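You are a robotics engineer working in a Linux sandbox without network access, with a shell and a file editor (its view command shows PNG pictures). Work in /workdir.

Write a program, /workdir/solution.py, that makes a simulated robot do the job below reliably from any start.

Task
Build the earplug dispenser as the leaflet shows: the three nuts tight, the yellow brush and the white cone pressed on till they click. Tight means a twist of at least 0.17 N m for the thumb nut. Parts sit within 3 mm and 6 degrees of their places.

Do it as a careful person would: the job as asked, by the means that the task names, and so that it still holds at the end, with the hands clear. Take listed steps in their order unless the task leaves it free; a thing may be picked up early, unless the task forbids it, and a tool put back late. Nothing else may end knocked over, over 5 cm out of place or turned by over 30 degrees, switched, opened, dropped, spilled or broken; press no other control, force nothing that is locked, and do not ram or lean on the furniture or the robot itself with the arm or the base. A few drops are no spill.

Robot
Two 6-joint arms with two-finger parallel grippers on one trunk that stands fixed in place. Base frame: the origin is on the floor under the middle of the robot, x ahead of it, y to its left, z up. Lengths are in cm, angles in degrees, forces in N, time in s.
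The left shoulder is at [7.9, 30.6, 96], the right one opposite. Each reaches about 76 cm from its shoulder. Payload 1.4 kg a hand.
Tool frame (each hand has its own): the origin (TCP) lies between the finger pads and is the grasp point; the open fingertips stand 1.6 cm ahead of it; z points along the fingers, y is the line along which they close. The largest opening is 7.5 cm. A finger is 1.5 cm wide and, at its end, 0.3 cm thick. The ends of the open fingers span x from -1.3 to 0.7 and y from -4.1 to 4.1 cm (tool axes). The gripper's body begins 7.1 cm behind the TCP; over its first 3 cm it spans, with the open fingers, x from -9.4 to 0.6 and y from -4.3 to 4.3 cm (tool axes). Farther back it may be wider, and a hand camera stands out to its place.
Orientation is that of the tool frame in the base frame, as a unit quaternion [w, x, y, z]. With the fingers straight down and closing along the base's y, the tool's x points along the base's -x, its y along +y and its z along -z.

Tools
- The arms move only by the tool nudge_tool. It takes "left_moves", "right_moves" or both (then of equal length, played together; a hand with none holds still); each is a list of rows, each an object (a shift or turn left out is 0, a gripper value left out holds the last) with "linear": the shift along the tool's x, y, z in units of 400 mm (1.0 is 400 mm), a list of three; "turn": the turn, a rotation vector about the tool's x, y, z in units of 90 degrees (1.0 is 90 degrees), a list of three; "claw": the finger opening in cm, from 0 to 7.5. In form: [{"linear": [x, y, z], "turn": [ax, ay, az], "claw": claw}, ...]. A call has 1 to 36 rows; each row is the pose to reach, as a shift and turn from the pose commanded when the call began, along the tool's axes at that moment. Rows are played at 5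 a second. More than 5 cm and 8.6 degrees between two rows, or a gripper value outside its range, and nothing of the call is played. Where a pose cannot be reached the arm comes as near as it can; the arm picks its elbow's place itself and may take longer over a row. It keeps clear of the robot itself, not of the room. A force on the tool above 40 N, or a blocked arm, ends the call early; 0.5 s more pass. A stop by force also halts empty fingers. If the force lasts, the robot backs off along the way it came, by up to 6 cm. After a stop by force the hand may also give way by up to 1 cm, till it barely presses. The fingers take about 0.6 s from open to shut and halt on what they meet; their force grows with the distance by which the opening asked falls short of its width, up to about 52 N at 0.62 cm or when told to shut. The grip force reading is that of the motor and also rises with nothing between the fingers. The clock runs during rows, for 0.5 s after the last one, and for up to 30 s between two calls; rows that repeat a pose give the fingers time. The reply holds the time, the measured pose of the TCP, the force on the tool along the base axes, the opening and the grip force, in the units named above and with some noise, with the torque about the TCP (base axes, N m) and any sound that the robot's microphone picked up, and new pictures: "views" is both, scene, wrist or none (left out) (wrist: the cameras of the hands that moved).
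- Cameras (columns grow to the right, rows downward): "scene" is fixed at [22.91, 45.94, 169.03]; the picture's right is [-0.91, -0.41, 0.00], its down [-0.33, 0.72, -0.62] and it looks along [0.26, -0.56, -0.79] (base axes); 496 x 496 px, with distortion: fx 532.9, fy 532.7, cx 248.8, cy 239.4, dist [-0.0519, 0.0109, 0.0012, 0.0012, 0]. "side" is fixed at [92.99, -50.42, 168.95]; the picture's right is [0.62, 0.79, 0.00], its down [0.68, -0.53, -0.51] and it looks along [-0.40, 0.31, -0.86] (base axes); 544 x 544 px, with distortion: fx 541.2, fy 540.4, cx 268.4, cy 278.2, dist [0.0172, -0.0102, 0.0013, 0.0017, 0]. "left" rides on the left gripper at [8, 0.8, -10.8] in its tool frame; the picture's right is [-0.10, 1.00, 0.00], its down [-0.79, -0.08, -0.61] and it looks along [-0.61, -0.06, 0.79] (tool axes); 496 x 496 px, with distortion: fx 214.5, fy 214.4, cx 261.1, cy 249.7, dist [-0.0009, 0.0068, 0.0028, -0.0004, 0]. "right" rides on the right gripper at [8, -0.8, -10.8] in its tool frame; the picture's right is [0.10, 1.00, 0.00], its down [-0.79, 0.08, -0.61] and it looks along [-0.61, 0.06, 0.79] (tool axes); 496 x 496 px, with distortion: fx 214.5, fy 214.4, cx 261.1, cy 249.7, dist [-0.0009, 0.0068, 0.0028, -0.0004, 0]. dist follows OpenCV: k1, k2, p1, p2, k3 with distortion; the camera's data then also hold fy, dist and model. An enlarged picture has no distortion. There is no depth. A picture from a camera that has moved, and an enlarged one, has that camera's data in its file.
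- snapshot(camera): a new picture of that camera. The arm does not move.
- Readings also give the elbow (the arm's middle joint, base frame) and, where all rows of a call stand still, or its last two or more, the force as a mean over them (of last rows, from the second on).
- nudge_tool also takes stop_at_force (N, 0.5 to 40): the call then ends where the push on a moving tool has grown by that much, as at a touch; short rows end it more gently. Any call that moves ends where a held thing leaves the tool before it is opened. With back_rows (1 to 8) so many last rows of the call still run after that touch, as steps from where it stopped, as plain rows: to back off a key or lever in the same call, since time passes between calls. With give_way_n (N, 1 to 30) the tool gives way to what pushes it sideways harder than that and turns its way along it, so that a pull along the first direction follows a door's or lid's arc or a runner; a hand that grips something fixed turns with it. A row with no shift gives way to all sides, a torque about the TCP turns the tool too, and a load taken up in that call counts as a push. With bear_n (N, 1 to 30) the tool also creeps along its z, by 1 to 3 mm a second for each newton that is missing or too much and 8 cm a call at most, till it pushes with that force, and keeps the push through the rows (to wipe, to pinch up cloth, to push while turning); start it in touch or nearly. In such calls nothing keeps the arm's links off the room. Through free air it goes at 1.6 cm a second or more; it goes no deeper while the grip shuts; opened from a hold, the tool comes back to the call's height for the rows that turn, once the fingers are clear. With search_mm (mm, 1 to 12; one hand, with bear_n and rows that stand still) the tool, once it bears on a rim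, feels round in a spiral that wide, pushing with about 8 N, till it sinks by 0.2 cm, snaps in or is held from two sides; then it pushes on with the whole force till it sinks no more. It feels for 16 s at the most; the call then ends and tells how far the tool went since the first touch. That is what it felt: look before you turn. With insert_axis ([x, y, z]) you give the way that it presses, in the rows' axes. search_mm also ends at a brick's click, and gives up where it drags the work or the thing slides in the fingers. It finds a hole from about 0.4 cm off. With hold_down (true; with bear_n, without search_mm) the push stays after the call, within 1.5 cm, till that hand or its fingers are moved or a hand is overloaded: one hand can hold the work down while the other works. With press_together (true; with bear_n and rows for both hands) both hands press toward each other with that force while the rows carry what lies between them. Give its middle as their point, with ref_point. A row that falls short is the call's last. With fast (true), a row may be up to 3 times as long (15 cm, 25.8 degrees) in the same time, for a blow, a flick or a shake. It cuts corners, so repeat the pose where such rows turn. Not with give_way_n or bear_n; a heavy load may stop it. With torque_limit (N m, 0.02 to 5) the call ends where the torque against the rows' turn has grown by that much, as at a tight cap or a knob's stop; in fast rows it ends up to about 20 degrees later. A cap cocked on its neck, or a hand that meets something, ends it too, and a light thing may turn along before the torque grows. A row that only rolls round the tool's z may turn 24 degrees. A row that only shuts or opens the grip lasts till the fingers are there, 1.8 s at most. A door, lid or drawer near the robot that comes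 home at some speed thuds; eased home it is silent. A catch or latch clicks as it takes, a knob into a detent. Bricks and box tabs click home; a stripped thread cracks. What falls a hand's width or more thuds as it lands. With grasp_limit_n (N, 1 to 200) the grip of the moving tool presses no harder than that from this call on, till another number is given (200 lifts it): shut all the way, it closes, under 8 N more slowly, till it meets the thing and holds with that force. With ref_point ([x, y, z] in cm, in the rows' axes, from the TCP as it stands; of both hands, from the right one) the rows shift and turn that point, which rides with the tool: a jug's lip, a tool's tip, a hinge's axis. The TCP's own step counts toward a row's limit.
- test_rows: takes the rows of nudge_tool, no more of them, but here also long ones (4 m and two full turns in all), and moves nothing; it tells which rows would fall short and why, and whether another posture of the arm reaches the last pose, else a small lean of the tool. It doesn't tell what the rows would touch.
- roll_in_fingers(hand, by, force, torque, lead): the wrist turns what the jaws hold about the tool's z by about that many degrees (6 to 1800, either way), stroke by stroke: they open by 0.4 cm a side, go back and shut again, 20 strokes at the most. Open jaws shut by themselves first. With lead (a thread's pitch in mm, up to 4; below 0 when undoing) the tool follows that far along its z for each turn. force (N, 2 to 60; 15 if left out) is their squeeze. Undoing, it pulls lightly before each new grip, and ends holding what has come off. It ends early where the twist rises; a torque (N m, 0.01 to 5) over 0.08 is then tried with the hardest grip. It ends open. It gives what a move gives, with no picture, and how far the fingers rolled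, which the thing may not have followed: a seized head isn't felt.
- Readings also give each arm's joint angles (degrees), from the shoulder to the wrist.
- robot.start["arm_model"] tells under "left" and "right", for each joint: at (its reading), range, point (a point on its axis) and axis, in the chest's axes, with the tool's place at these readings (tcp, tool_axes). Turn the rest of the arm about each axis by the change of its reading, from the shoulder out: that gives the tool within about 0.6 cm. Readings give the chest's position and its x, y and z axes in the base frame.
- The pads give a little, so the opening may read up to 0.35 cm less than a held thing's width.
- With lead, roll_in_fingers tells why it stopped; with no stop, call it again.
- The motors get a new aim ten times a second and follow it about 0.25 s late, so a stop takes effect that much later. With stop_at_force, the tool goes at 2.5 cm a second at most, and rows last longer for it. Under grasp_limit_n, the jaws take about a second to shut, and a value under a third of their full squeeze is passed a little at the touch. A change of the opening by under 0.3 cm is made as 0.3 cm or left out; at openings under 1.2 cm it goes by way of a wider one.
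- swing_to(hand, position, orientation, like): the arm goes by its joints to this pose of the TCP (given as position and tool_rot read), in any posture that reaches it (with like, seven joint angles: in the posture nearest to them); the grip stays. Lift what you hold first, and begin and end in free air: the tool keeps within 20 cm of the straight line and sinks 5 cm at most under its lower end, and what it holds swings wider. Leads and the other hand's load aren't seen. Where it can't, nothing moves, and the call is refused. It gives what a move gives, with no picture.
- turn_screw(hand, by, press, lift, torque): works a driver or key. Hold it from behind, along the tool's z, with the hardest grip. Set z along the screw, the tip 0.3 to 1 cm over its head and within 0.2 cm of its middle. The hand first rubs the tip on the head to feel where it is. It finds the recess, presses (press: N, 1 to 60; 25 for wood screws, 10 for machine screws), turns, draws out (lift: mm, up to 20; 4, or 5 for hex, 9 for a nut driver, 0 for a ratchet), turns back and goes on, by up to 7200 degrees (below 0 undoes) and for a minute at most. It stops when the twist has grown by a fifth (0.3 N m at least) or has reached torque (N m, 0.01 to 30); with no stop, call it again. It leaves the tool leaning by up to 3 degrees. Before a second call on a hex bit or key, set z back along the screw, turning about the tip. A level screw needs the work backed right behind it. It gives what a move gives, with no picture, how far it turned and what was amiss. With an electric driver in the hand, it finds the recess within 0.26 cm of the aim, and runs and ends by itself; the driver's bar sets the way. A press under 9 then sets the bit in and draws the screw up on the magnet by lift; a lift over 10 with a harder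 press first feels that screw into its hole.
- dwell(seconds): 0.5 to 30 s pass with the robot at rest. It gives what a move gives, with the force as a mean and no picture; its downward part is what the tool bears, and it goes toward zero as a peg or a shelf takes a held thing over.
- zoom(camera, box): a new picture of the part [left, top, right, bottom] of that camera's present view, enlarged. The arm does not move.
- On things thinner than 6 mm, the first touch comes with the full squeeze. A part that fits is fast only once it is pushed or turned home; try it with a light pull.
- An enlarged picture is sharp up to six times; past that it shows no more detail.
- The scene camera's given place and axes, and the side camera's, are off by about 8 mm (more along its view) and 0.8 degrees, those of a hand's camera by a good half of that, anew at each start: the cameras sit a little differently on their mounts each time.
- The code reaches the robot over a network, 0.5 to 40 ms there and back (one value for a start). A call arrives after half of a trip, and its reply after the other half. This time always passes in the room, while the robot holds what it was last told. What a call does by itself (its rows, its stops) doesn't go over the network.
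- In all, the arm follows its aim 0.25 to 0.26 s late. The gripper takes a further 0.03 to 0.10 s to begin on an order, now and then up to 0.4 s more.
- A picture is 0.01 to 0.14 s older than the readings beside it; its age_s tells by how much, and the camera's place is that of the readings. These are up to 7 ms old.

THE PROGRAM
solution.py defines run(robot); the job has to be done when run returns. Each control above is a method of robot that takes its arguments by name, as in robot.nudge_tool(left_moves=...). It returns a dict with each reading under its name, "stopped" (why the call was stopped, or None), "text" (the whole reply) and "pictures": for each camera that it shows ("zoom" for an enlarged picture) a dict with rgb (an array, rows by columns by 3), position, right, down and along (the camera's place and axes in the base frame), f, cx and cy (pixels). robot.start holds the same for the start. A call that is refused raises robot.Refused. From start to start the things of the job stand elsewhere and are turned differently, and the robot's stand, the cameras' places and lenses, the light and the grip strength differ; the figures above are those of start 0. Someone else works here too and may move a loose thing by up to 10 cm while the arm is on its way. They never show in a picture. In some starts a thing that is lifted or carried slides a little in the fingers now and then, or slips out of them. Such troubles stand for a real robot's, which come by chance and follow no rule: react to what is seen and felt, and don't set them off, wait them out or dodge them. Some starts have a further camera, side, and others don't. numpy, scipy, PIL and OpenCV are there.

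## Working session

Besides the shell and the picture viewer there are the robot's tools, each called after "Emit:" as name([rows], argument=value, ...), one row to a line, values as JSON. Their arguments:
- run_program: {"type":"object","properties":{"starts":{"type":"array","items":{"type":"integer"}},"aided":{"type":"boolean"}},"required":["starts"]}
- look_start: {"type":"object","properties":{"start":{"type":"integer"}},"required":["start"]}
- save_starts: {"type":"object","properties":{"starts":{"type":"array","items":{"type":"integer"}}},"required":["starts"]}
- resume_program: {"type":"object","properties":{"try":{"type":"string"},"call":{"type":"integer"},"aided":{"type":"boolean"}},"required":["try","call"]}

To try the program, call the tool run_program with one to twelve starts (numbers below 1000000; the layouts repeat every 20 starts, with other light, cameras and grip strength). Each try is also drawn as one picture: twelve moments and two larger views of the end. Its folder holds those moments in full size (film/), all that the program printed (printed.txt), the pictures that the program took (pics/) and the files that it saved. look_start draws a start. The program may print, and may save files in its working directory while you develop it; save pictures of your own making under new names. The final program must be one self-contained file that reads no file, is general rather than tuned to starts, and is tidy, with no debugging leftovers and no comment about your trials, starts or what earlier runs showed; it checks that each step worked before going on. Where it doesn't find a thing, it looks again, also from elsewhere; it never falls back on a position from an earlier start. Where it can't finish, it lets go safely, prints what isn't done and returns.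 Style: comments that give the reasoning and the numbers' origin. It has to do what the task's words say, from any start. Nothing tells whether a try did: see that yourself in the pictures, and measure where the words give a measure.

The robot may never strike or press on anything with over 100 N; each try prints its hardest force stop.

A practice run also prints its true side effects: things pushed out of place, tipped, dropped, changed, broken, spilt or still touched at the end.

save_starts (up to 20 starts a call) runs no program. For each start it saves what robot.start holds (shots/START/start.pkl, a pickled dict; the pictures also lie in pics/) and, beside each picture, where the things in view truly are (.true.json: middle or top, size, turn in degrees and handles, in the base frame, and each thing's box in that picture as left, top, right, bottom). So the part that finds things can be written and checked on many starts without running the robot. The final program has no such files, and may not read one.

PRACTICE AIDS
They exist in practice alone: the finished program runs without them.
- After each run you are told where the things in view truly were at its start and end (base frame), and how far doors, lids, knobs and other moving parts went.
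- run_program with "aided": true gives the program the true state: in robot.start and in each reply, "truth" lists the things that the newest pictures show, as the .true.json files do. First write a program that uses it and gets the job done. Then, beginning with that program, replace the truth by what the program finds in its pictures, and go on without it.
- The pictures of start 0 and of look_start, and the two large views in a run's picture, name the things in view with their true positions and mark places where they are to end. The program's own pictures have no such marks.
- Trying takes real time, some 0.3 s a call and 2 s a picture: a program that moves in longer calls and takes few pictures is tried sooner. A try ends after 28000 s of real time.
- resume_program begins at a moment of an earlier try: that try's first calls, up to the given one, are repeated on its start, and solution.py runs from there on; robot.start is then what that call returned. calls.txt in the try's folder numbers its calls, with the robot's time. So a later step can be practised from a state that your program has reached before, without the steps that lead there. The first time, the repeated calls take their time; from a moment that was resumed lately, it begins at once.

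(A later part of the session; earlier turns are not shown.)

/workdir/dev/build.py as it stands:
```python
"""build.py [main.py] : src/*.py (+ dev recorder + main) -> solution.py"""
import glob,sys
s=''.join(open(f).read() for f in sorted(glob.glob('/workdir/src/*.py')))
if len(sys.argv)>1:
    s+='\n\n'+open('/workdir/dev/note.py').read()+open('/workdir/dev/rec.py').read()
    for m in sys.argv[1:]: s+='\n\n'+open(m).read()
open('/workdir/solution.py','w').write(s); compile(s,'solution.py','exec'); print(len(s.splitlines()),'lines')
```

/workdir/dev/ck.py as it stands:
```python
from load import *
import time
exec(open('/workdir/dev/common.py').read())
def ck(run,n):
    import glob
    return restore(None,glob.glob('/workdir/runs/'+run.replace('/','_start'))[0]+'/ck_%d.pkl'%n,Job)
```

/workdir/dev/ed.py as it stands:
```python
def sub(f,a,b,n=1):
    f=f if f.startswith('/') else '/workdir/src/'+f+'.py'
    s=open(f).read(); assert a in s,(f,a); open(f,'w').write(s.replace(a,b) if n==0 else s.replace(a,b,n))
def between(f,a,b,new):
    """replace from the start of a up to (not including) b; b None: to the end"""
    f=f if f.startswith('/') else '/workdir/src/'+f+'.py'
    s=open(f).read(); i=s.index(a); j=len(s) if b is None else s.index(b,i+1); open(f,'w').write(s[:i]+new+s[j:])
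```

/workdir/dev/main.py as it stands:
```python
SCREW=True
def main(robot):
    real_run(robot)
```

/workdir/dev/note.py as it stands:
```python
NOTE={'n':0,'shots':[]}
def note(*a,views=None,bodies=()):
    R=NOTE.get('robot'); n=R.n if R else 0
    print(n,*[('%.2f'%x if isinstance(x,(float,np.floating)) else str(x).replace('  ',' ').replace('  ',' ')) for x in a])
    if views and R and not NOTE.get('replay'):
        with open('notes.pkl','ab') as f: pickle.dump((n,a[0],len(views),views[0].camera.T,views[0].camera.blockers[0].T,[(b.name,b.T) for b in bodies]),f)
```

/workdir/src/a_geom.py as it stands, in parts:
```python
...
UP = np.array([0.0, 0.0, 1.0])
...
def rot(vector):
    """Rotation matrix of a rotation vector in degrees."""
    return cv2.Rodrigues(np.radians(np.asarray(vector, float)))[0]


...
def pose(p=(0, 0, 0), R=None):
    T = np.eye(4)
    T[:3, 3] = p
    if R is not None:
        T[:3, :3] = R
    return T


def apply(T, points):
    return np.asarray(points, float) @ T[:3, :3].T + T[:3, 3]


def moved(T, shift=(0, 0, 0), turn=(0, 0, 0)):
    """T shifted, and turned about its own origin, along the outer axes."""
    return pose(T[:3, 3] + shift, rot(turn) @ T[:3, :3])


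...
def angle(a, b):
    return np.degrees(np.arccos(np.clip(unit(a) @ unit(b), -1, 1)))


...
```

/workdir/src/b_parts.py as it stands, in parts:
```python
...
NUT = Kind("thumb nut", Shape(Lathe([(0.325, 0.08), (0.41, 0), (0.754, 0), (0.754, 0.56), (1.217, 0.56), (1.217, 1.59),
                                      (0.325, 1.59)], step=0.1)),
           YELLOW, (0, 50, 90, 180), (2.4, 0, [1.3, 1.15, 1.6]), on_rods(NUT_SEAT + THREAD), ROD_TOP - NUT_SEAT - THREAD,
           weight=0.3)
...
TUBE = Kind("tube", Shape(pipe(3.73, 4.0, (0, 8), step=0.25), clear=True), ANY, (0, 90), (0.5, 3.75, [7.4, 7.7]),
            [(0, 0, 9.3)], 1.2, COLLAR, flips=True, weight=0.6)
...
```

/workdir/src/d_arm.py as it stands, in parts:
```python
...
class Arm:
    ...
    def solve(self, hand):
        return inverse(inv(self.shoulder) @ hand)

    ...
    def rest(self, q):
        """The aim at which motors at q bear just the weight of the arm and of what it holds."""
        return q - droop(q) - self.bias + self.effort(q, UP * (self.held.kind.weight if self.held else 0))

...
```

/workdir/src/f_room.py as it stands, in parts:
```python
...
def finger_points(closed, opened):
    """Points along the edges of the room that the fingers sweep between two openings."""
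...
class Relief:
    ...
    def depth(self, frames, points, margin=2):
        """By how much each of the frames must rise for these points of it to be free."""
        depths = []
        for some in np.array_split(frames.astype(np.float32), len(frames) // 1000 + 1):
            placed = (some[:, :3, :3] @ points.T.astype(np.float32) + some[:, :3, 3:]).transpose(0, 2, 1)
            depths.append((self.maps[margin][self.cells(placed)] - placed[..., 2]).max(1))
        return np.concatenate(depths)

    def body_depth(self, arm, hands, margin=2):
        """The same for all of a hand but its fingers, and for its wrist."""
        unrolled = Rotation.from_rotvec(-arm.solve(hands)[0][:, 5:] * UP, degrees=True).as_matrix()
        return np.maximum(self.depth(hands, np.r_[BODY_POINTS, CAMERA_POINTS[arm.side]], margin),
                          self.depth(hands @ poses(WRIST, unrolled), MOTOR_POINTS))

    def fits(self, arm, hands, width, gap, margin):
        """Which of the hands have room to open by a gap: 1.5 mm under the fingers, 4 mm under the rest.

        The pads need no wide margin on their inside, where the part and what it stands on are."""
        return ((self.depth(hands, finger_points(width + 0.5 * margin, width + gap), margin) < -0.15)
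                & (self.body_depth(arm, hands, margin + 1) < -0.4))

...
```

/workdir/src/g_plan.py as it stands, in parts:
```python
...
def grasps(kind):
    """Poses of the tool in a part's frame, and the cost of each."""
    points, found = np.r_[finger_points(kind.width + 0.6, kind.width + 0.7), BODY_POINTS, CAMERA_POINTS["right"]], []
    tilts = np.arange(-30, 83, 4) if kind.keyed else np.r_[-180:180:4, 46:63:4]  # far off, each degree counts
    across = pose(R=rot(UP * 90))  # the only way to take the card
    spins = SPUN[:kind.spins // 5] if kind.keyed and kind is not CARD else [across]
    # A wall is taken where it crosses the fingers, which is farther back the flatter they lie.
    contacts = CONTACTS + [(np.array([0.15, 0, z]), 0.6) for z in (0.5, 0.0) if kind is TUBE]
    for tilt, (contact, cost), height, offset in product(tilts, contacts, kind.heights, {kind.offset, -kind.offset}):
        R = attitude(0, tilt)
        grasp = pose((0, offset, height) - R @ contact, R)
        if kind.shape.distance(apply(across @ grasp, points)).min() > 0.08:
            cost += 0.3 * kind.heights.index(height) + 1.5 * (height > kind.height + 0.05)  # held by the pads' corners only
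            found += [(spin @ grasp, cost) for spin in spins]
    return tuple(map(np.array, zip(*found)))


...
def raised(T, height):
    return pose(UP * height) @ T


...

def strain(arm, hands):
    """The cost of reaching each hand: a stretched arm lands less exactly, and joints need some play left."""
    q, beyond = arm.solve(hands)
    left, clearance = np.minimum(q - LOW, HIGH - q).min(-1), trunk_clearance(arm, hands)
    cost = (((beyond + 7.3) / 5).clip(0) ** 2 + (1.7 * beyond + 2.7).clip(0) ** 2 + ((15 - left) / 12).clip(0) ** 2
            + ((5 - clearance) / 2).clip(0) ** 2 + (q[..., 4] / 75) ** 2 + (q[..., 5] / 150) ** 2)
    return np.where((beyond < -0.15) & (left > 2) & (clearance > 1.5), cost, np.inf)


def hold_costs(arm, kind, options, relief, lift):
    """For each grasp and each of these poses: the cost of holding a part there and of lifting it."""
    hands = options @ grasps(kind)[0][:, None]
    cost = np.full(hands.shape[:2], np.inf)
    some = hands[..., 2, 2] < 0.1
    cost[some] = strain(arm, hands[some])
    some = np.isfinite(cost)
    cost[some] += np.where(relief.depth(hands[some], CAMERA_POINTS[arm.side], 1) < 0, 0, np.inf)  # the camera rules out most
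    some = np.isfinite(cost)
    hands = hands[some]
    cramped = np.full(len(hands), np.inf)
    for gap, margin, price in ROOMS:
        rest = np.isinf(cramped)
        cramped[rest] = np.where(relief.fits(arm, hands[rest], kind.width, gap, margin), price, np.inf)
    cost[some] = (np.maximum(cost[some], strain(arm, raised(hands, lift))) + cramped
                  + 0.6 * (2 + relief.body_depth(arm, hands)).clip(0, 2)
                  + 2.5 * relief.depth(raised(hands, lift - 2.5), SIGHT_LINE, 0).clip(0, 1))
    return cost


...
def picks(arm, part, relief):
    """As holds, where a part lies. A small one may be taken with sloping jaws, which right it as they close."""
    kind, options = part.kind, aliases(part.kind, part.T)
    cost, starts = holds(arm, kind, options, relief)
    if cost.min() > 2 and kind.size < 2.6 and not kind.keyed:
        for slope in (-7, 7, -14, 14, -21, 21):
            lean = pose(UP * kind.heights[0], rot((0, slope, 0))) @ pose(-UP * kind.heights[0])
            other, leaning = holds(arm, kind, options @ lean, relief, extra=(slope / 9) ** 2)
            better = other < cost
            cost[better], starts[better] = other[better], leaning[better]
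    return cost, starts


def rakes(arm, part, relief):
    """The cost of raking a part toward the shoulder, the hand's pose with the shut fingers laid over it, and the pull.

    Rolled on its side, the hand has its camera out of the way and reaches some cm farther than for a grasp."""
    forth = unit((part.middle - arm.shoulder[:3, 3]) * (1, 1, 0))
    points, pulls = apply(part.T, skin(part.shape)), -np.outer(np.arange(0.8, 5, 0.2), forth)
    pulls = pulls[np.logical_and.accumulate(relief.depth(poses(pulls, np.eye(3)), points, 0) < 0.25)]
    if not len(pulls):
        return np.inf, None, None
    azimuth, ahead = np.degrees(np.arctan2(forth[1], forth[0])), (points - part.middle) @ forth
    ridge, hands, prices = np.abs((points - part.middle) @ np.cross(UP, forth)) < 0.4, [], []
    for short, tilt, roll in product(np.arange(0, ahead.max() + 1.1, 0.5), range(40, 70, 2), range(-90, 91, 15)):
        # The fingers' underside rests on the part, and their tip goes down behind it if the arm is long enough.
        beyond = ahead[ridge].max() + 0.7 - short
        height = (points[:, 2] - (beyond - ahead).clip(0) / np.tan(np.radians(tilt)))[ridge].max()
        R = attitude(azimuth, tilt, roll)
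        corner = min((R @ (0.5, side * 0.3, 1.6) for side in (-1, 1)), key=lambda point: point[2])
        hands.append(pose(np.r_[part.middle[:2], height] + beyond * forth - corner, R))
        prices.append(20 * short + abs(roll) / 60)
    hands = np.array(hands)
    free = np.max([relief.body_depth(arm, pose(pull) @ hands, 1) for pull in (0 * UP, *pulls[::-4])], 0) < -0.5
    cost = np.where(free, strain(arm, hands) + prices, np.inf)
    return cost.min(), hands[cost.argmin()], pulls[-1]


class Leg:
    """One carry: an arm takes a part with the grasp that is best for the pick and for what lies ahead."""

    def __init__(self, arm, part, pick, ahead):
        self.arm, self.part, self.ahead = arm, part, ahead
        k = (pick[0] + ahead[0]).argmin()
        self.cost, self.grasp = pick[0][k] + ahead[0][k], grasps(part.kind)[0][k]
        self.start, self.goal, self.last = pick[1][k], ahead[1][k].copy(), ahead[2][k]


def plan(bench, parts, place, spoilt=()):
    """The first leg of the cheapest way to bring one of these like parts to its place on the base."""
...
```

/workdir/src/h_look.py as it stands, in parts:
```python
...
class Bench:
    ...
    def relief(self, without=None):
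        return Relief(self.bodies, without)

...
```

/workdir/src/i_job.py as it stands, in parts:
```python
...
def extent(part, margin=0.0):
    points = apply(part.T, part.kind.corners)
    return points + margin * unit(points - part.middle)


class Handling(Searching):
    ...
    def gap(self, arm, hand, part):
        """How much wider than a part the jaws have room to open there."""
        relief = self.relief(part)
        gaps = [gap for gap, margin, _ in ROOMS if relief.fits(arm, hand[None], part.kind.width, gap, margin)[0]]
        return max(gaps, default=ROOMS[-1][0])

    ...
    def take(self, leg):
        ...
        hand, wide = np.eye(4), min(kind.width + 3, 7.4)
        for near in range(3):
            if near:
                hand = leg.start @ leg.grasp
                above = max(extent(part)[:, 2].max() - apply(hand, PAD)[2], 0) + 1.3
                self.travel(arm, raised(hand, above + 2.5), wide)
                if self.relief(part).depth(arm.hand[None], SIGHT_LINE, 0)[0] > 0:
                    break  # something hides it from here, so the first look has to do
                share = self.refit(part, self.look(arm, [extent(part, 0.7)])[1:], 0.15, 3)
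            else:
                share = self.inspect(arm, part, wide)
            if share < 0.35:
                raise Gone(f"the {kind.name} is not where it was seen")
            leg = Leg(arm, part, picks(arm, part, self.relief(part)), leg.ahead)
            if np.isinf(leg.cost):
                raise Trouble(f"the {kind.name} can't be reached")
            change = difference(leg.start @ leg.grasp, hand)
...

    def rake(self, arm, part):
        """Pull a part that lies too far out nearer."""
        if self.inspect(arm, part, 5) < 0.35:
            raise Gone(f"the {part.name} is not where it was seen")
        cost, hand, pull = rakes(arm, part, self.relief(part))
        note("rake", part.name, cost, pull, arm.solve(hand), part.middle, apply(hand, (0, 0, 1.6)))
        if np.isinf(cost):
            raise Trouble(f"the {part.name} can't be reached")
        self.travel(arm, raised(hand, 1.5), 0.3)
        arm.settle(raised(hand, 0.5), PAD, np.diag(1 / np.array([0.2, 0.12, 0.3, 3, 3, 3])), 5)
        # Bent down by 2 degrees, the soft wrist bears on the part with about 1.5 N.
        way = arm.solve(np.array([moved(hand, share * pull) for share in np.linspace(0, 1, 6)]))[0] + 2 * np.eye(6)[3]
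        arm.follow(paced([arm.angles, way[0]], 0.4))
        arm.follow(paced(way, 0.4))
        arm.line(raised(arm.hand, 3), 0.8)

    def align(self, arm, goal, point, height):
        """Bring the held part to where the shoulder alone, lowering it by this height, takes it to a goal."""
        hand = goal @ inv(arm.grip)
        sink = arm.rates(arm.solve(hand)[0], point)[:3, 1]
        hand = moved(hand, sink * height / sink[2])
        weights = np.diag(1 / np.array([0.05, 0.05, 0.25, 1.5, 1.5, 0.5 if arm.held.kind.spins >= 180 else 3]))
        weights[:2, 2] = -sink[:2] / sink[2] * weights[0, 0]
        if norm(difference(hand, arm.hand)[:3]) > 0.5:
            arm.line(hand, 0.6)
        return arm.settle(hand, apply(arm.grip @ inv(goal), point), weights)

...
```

View /tmp/a.png

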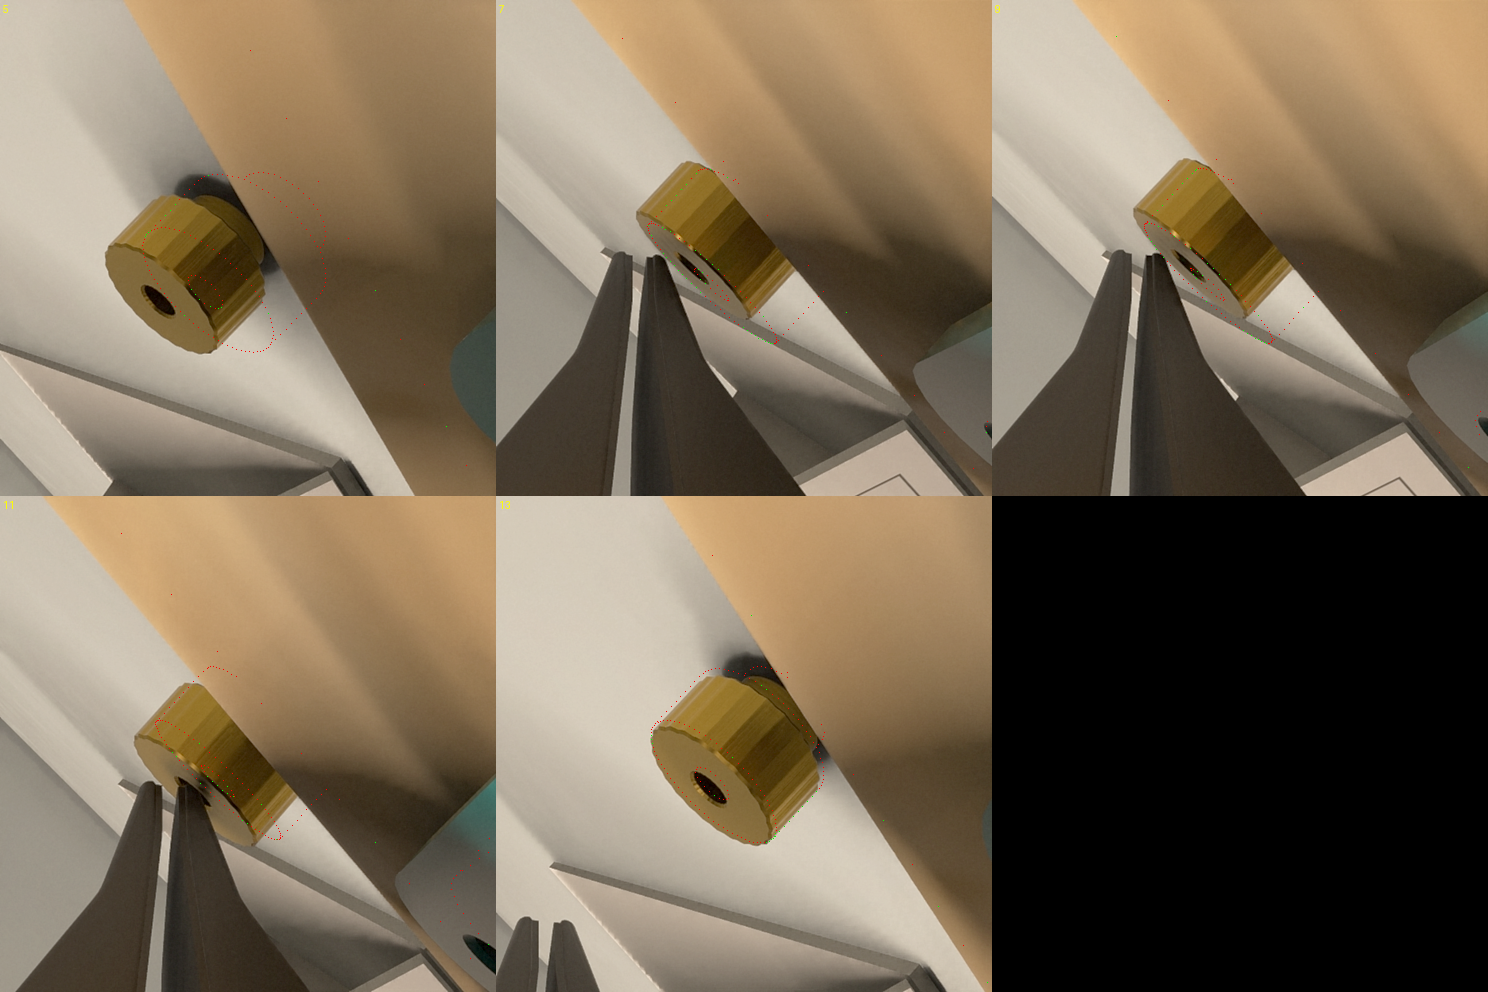

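```bash
cd /workdir/dev
cat > s_.py <<'E'
from ed import *
between('g_plan',"def rakes(","class Leg",'')
between('i_job',"    def rake(","    def align(",'')
sub('g_plan',"""            lean = pose(UP * kind.heights[0], rot((0, slope, 0))) @ pose(-UP * kind.heights[0])
""","""            over = max(kind.heights) + kind.width / 2 * np.tan(np.radians(abs(slope))) - kind.height  # the upper pad
            lean = pose(UP * (kind.heights[0] - max(over - 0.05, 0)), rot((0, slope, 0))) @ pose(-UP * kind.heights[0])
""")
sub('g_plan',"""    tilts = np.arange(-30, 83, 4) if kind.keyed else np.r_[-180:180:4, 46:63:4]  # far off, each degree counts
""","""    tilts = np.r_[-30:83:4] if kind.keyed else np.unique(np.r_[-180:180:4, 46:76:2, 49:60])  # far off, each degree counts
""")
sub('g_plan',"def strain(arm, hands):","def strain(arm, hands, short=0.0):")
sub('g_plan',"""and joints need some play left.\"\"\"""","""and joints need some play left.

    It is infinite where the arm falls short by more than so many cm.\"\"\"""")
sub('g_plan',"(beyond < -0.15)","(beyond < short)")
sub('g_plan',"""    cost[some] = (np.maximum(cost[some], strain(arm, raised(hands, lift))) + cramped
                  + 0.6 * (2 + relief.body_depth(arm, hands)).clip(0, 2)
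""","""    cost[some] = (np.maximum(cost[some], strain(arm, raised(hands, lift), 0.35)) + cramped + crowding(arm, hands, relief)
""")
sub('g_plan',"0.6 * (2 + relief.body_depth(arm, hands)).clip(0, 2)","crowding(arm, hands, relief)")
sub('g_plan',"def hold_costs(",'''def crowding(arm, hands, relief):
    """The cost of passing closely over things."""
    return np.interp(relief.body_depth(arm, hands), (-2, -0.4, -0.15), (0, 1, 2.5))


def hold_costs(''')
sub('f_room',"""Which of the hands have room to open by a gap: 1.5 mm under the fingers, 4 mm under the rest.""","Which of the hands, opened by a gap, have 1.5 mm of air under them.")
sub('f_room',"""        return ((self.depth(hands, finger_points(width + 0.5 * margin, width + gap), margin) < -0.15)
                & (self.body_depth(arm, hands, margin + 1) < -0.4))""","""        return np.maximum(self.depth(hands, finger_points(width + 0.5 * margin, width + gap), margin),
                          self.body_depth(arm, hands, margin + 1)) < -0.15""")
sub('i_job',"[extent(part, 0.7)])[1:], 0.15, 3)","[extent(part, 0.9)])[1:], 0.25, 3)")
E
python s_.py; cat > s_.py <<'E'
from ck import *
for r,n,k in (('030/179',800,NUT),('030/175',1041,TUBE)):
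  for dx in (0,.2,.4,.7):
    B=ck(r,n); P=[p for p in B.loose if p.kind is k]; t=time.time(); P[0].T=moved(P[0].T,(dx,0,0))
    L=plan(B,P,np.array(k.places[-1])); h=L.start@L.grasp; rel=B.relief(P[0])
    print(r,'%.1f'%L.cost,L.last,L.arm.side,'slope %.0f'%angle(L.start[:3,2],L.part.T[:3,2]),'beyond %.2f'%L.arm.solve(h)[1],'body',rel.body_depth(L.arm,h[None]),'gap',B.gap(L.arm,h,P[0]),'corner',apply(L.grasp,(.5,0,1.6)),'tilt %.0f'%angle(L.grasp[:3,2],-UP),'%.1fs'%(time.time()-t))
E
timeout 300 python s_.py;  DX=1.2 timeout 400 python t_plan.py 15 3; grep -h -A3 "LEG thumb" ../runs/030_start162/log.txt | head -12 | cut -c1-150
```

```text
030/179 12.2 True right slope 14 beyond -0.36 body [-0.19] gap 1.6 corner [0.   0.09 1.11] tilt 55 1.3s
030/179 14.1 True right slope 14 beyond -0.16 body [-0.19] gap 1.6 corner [0.   0.09 1.11] tilt 55 0.8s
030/179 inf True right slope 0 beyond 30.58 body [21.26] gap 0.4 corner [0.  0.6 2. ] tilt 180 0.9s
030/179 inf True right slope 0 beyond 30.83 body [21.26] gap 0.4 corner [0.  0.6 2. ] tilt 180 0.8s
030/175 8.5 True right slope 0 beyond -0.46 body [-3.65] gap 1.6 corner [3.75 0.94 7.03] tilt 72 0.6s
030/175 10.5 True right slope 0 beyond -0.26 body [-3.65] gap 1.6 corner [3.75 0.94 7.03] tilt 72 0.3s
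030/175 12.6 True right slope 0 beyond -0.07 body [-3.68] gap 1.6 corner [3.75 0.94 7.03] tilt 72 0.3s
030/175 inf True right slope 0 beyond 22.13 body [6.76] gap 0.4 corner [-3.75 -0.87  7.71] tilt 24 0.3s
3: |cu 0.0R48>48 |lo 0.2R56>57 0.8R56>56 4.0L45>46R40>40 |ax 0.1R54>54 |sh 0.0R60>60 0.0R44>44 5.1R57(-1.2)>54 |gl 1.9R50>50 |wh 4.1L50>50R46>46 |co 0.0R42>42 |th 0.0R58>60 0.5R44>46 2.8R42>48 |br 7.0R49>48 |co 8.5R55(-1.1)>53 |ca 4.2R22>22 |tu 2.0R66>72 |li 0.0R58>66 41s 440M
15: |cu 0.0R48>48 |lo 0.2R57>57 0.0R50>50 1.3R57(-1.8)>57 |ax 0.1R54>54 |sh 0.0R60>60 0.0R44>44 6.4R56(-1.0)>54 |gl 1.9R50>50 |wh 4.1L50>50R46>46 |co 0.0R42>42 |th 0.0R57>60 0.5R44>46 0.2R37>40 |br 16.5R8>10R62>28R48>48 |co 2.1R46>46 |ca 4.2R22>22 |tu 9.6R65(-0.3)>72 |li 0.0R50>50 86s 440M
501 LEG thumb nut right 0.00 True 861.10
504 look right 0.57 0.57 1.89 [-0.05 0.04 0.04 0.12 0.07 -0.05]
504 refit thumb nut 0.69 [-16.16 -23.51 -0.04] 0.03
507 look right 0.56 0.55 3.15 [-0.13 0.06 -0.11 -0.04 0.3 -0.02]
--
522 LEG thumb nut right 1.40 True 905.00
525 look right 0.56 0.54 3.10 [-0.01 -0.05 0.05 0.18 -0. -0.26]
525 refit thumb nut 0.74 [-13.16 -11.8 -0.03] 0.02
528 look right 0.56 0.55 3.27 [-0.09 -0.04 -0.08 0.13 0.14 -0.28]
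--
678 LEG thumb nut right 0.53 True 1315.90
681 look right 0.55 0.56 3.13 [ 0.02 0.09 -0.03 -0.04 -0.08 -0.24]
```

```bash
cd /workdir && ls && wc -l src/*.py dev/common.py dev/main.py dev/build.py
```

```text
dev
pics
runs
shots
solution.py
src
start0
   276 src/a_geom.py
   136 src/b_parts.py
   261 src/c_vision.py
   345 src/d_arm.py
   243 src/e_find.py
   122 src/f_room.py
   193 src/g_plan.py
   203 src/h_look.py
   234 src/i_job.py
   247 src/j_build.py
    16 dev/common.py
     3 dev/main.py
     7 dev/build.py
  2286 total
```

```bash
cd /workdir && cat dev/build.py dev/common.py dev/main.py; free -m; df -h /workdir
```

```text
"""build.py [main.py] : src/*.py (+ dev recorder + main) -> solution.py"""
import glob,sys
s=''.join(open(f).read() for f in sorted(glob.glob('/workdir/src/*.py')))
if len(sys.argv)>1:
    s+='\n\n'+open('/workdir/dev/note.py').read()+open('/workdir/dev/rec.py').read()
    for m in sys.argv[1:]: s+='\n\n'+open(m).read()
open('/workdir/solution.py','w').write(s); compile(s,'solution.py','exec'); print(len(s.splitlines()),'lines')
KN={k.name:k for k in KINDS}
def save(B):
    """checkpoint for resume_program, keyed by the call number"""
    d={'arms':[{k:v for k,v in vars(A).items() if k not in('robot','held','reply','lens')}|{'held':B.loose.index(A.held) if A.held else None,'lens':{**A.lens,'rgb':[0]*496},'reply':{**A.reply,'pictures':None}} for A in B.arms],
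       'loose':[(p.name,p.T) for p in B.loose],'built':[(p.name,p.T) for p in B.built]}
    pickle.dump(d,open('ck_%d.pkl'%NOTE['robot'].n,'wb')); note('SAVED', 'real %.0f'%(time.time()-NOTE['t0']))
NOTE['t0']=time.time()
def restore(robot,f,cls):
    d=pickle.load(open(f,'rb')); B=cls.__new__(cls); B.robot=robot; B.sure=True
    B.fixed=[Body(n,sh,np.eye(4)) for n,sh in(("board", BOARD), ("holders", HOLDERS), ("pegs", PEGS))]
    B.base=Body('base',BASE,dict(d['built']).get('base',np.eye(4)))
    B.loose=[Part(KN[n],T) for n,T in d['loose']]; B.built=[B.base]+[Part(KN[n],T) for n,T in d['built'] if n!='base']; B.arms=[]
    for a in d['arms']:
        A=Arm.__new__(Arm); A.drag,A.bias=np.zeros((2,6)); vars(A).update(a); A.robot=robot; A.held=None if a['held'] is None else B.loose[a['held']]; B.arms.append(A)
    return B
def extra(r): return [l for l in r['text'].split('\n') if not l.startswith(('clock','left_','right_','chest','right joints','left joints'))]
SCREW=True
def main(robot):
    real_run(robot)
               total        used        free      shared  buff/cache   available
Mem:            3984         323        3563          13         330        3661
Swap:              0           0           0
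Filesystem      Size  Used Avail Use% Mounted on
/dev/vda        252G  5.8G   76G   8% /
```

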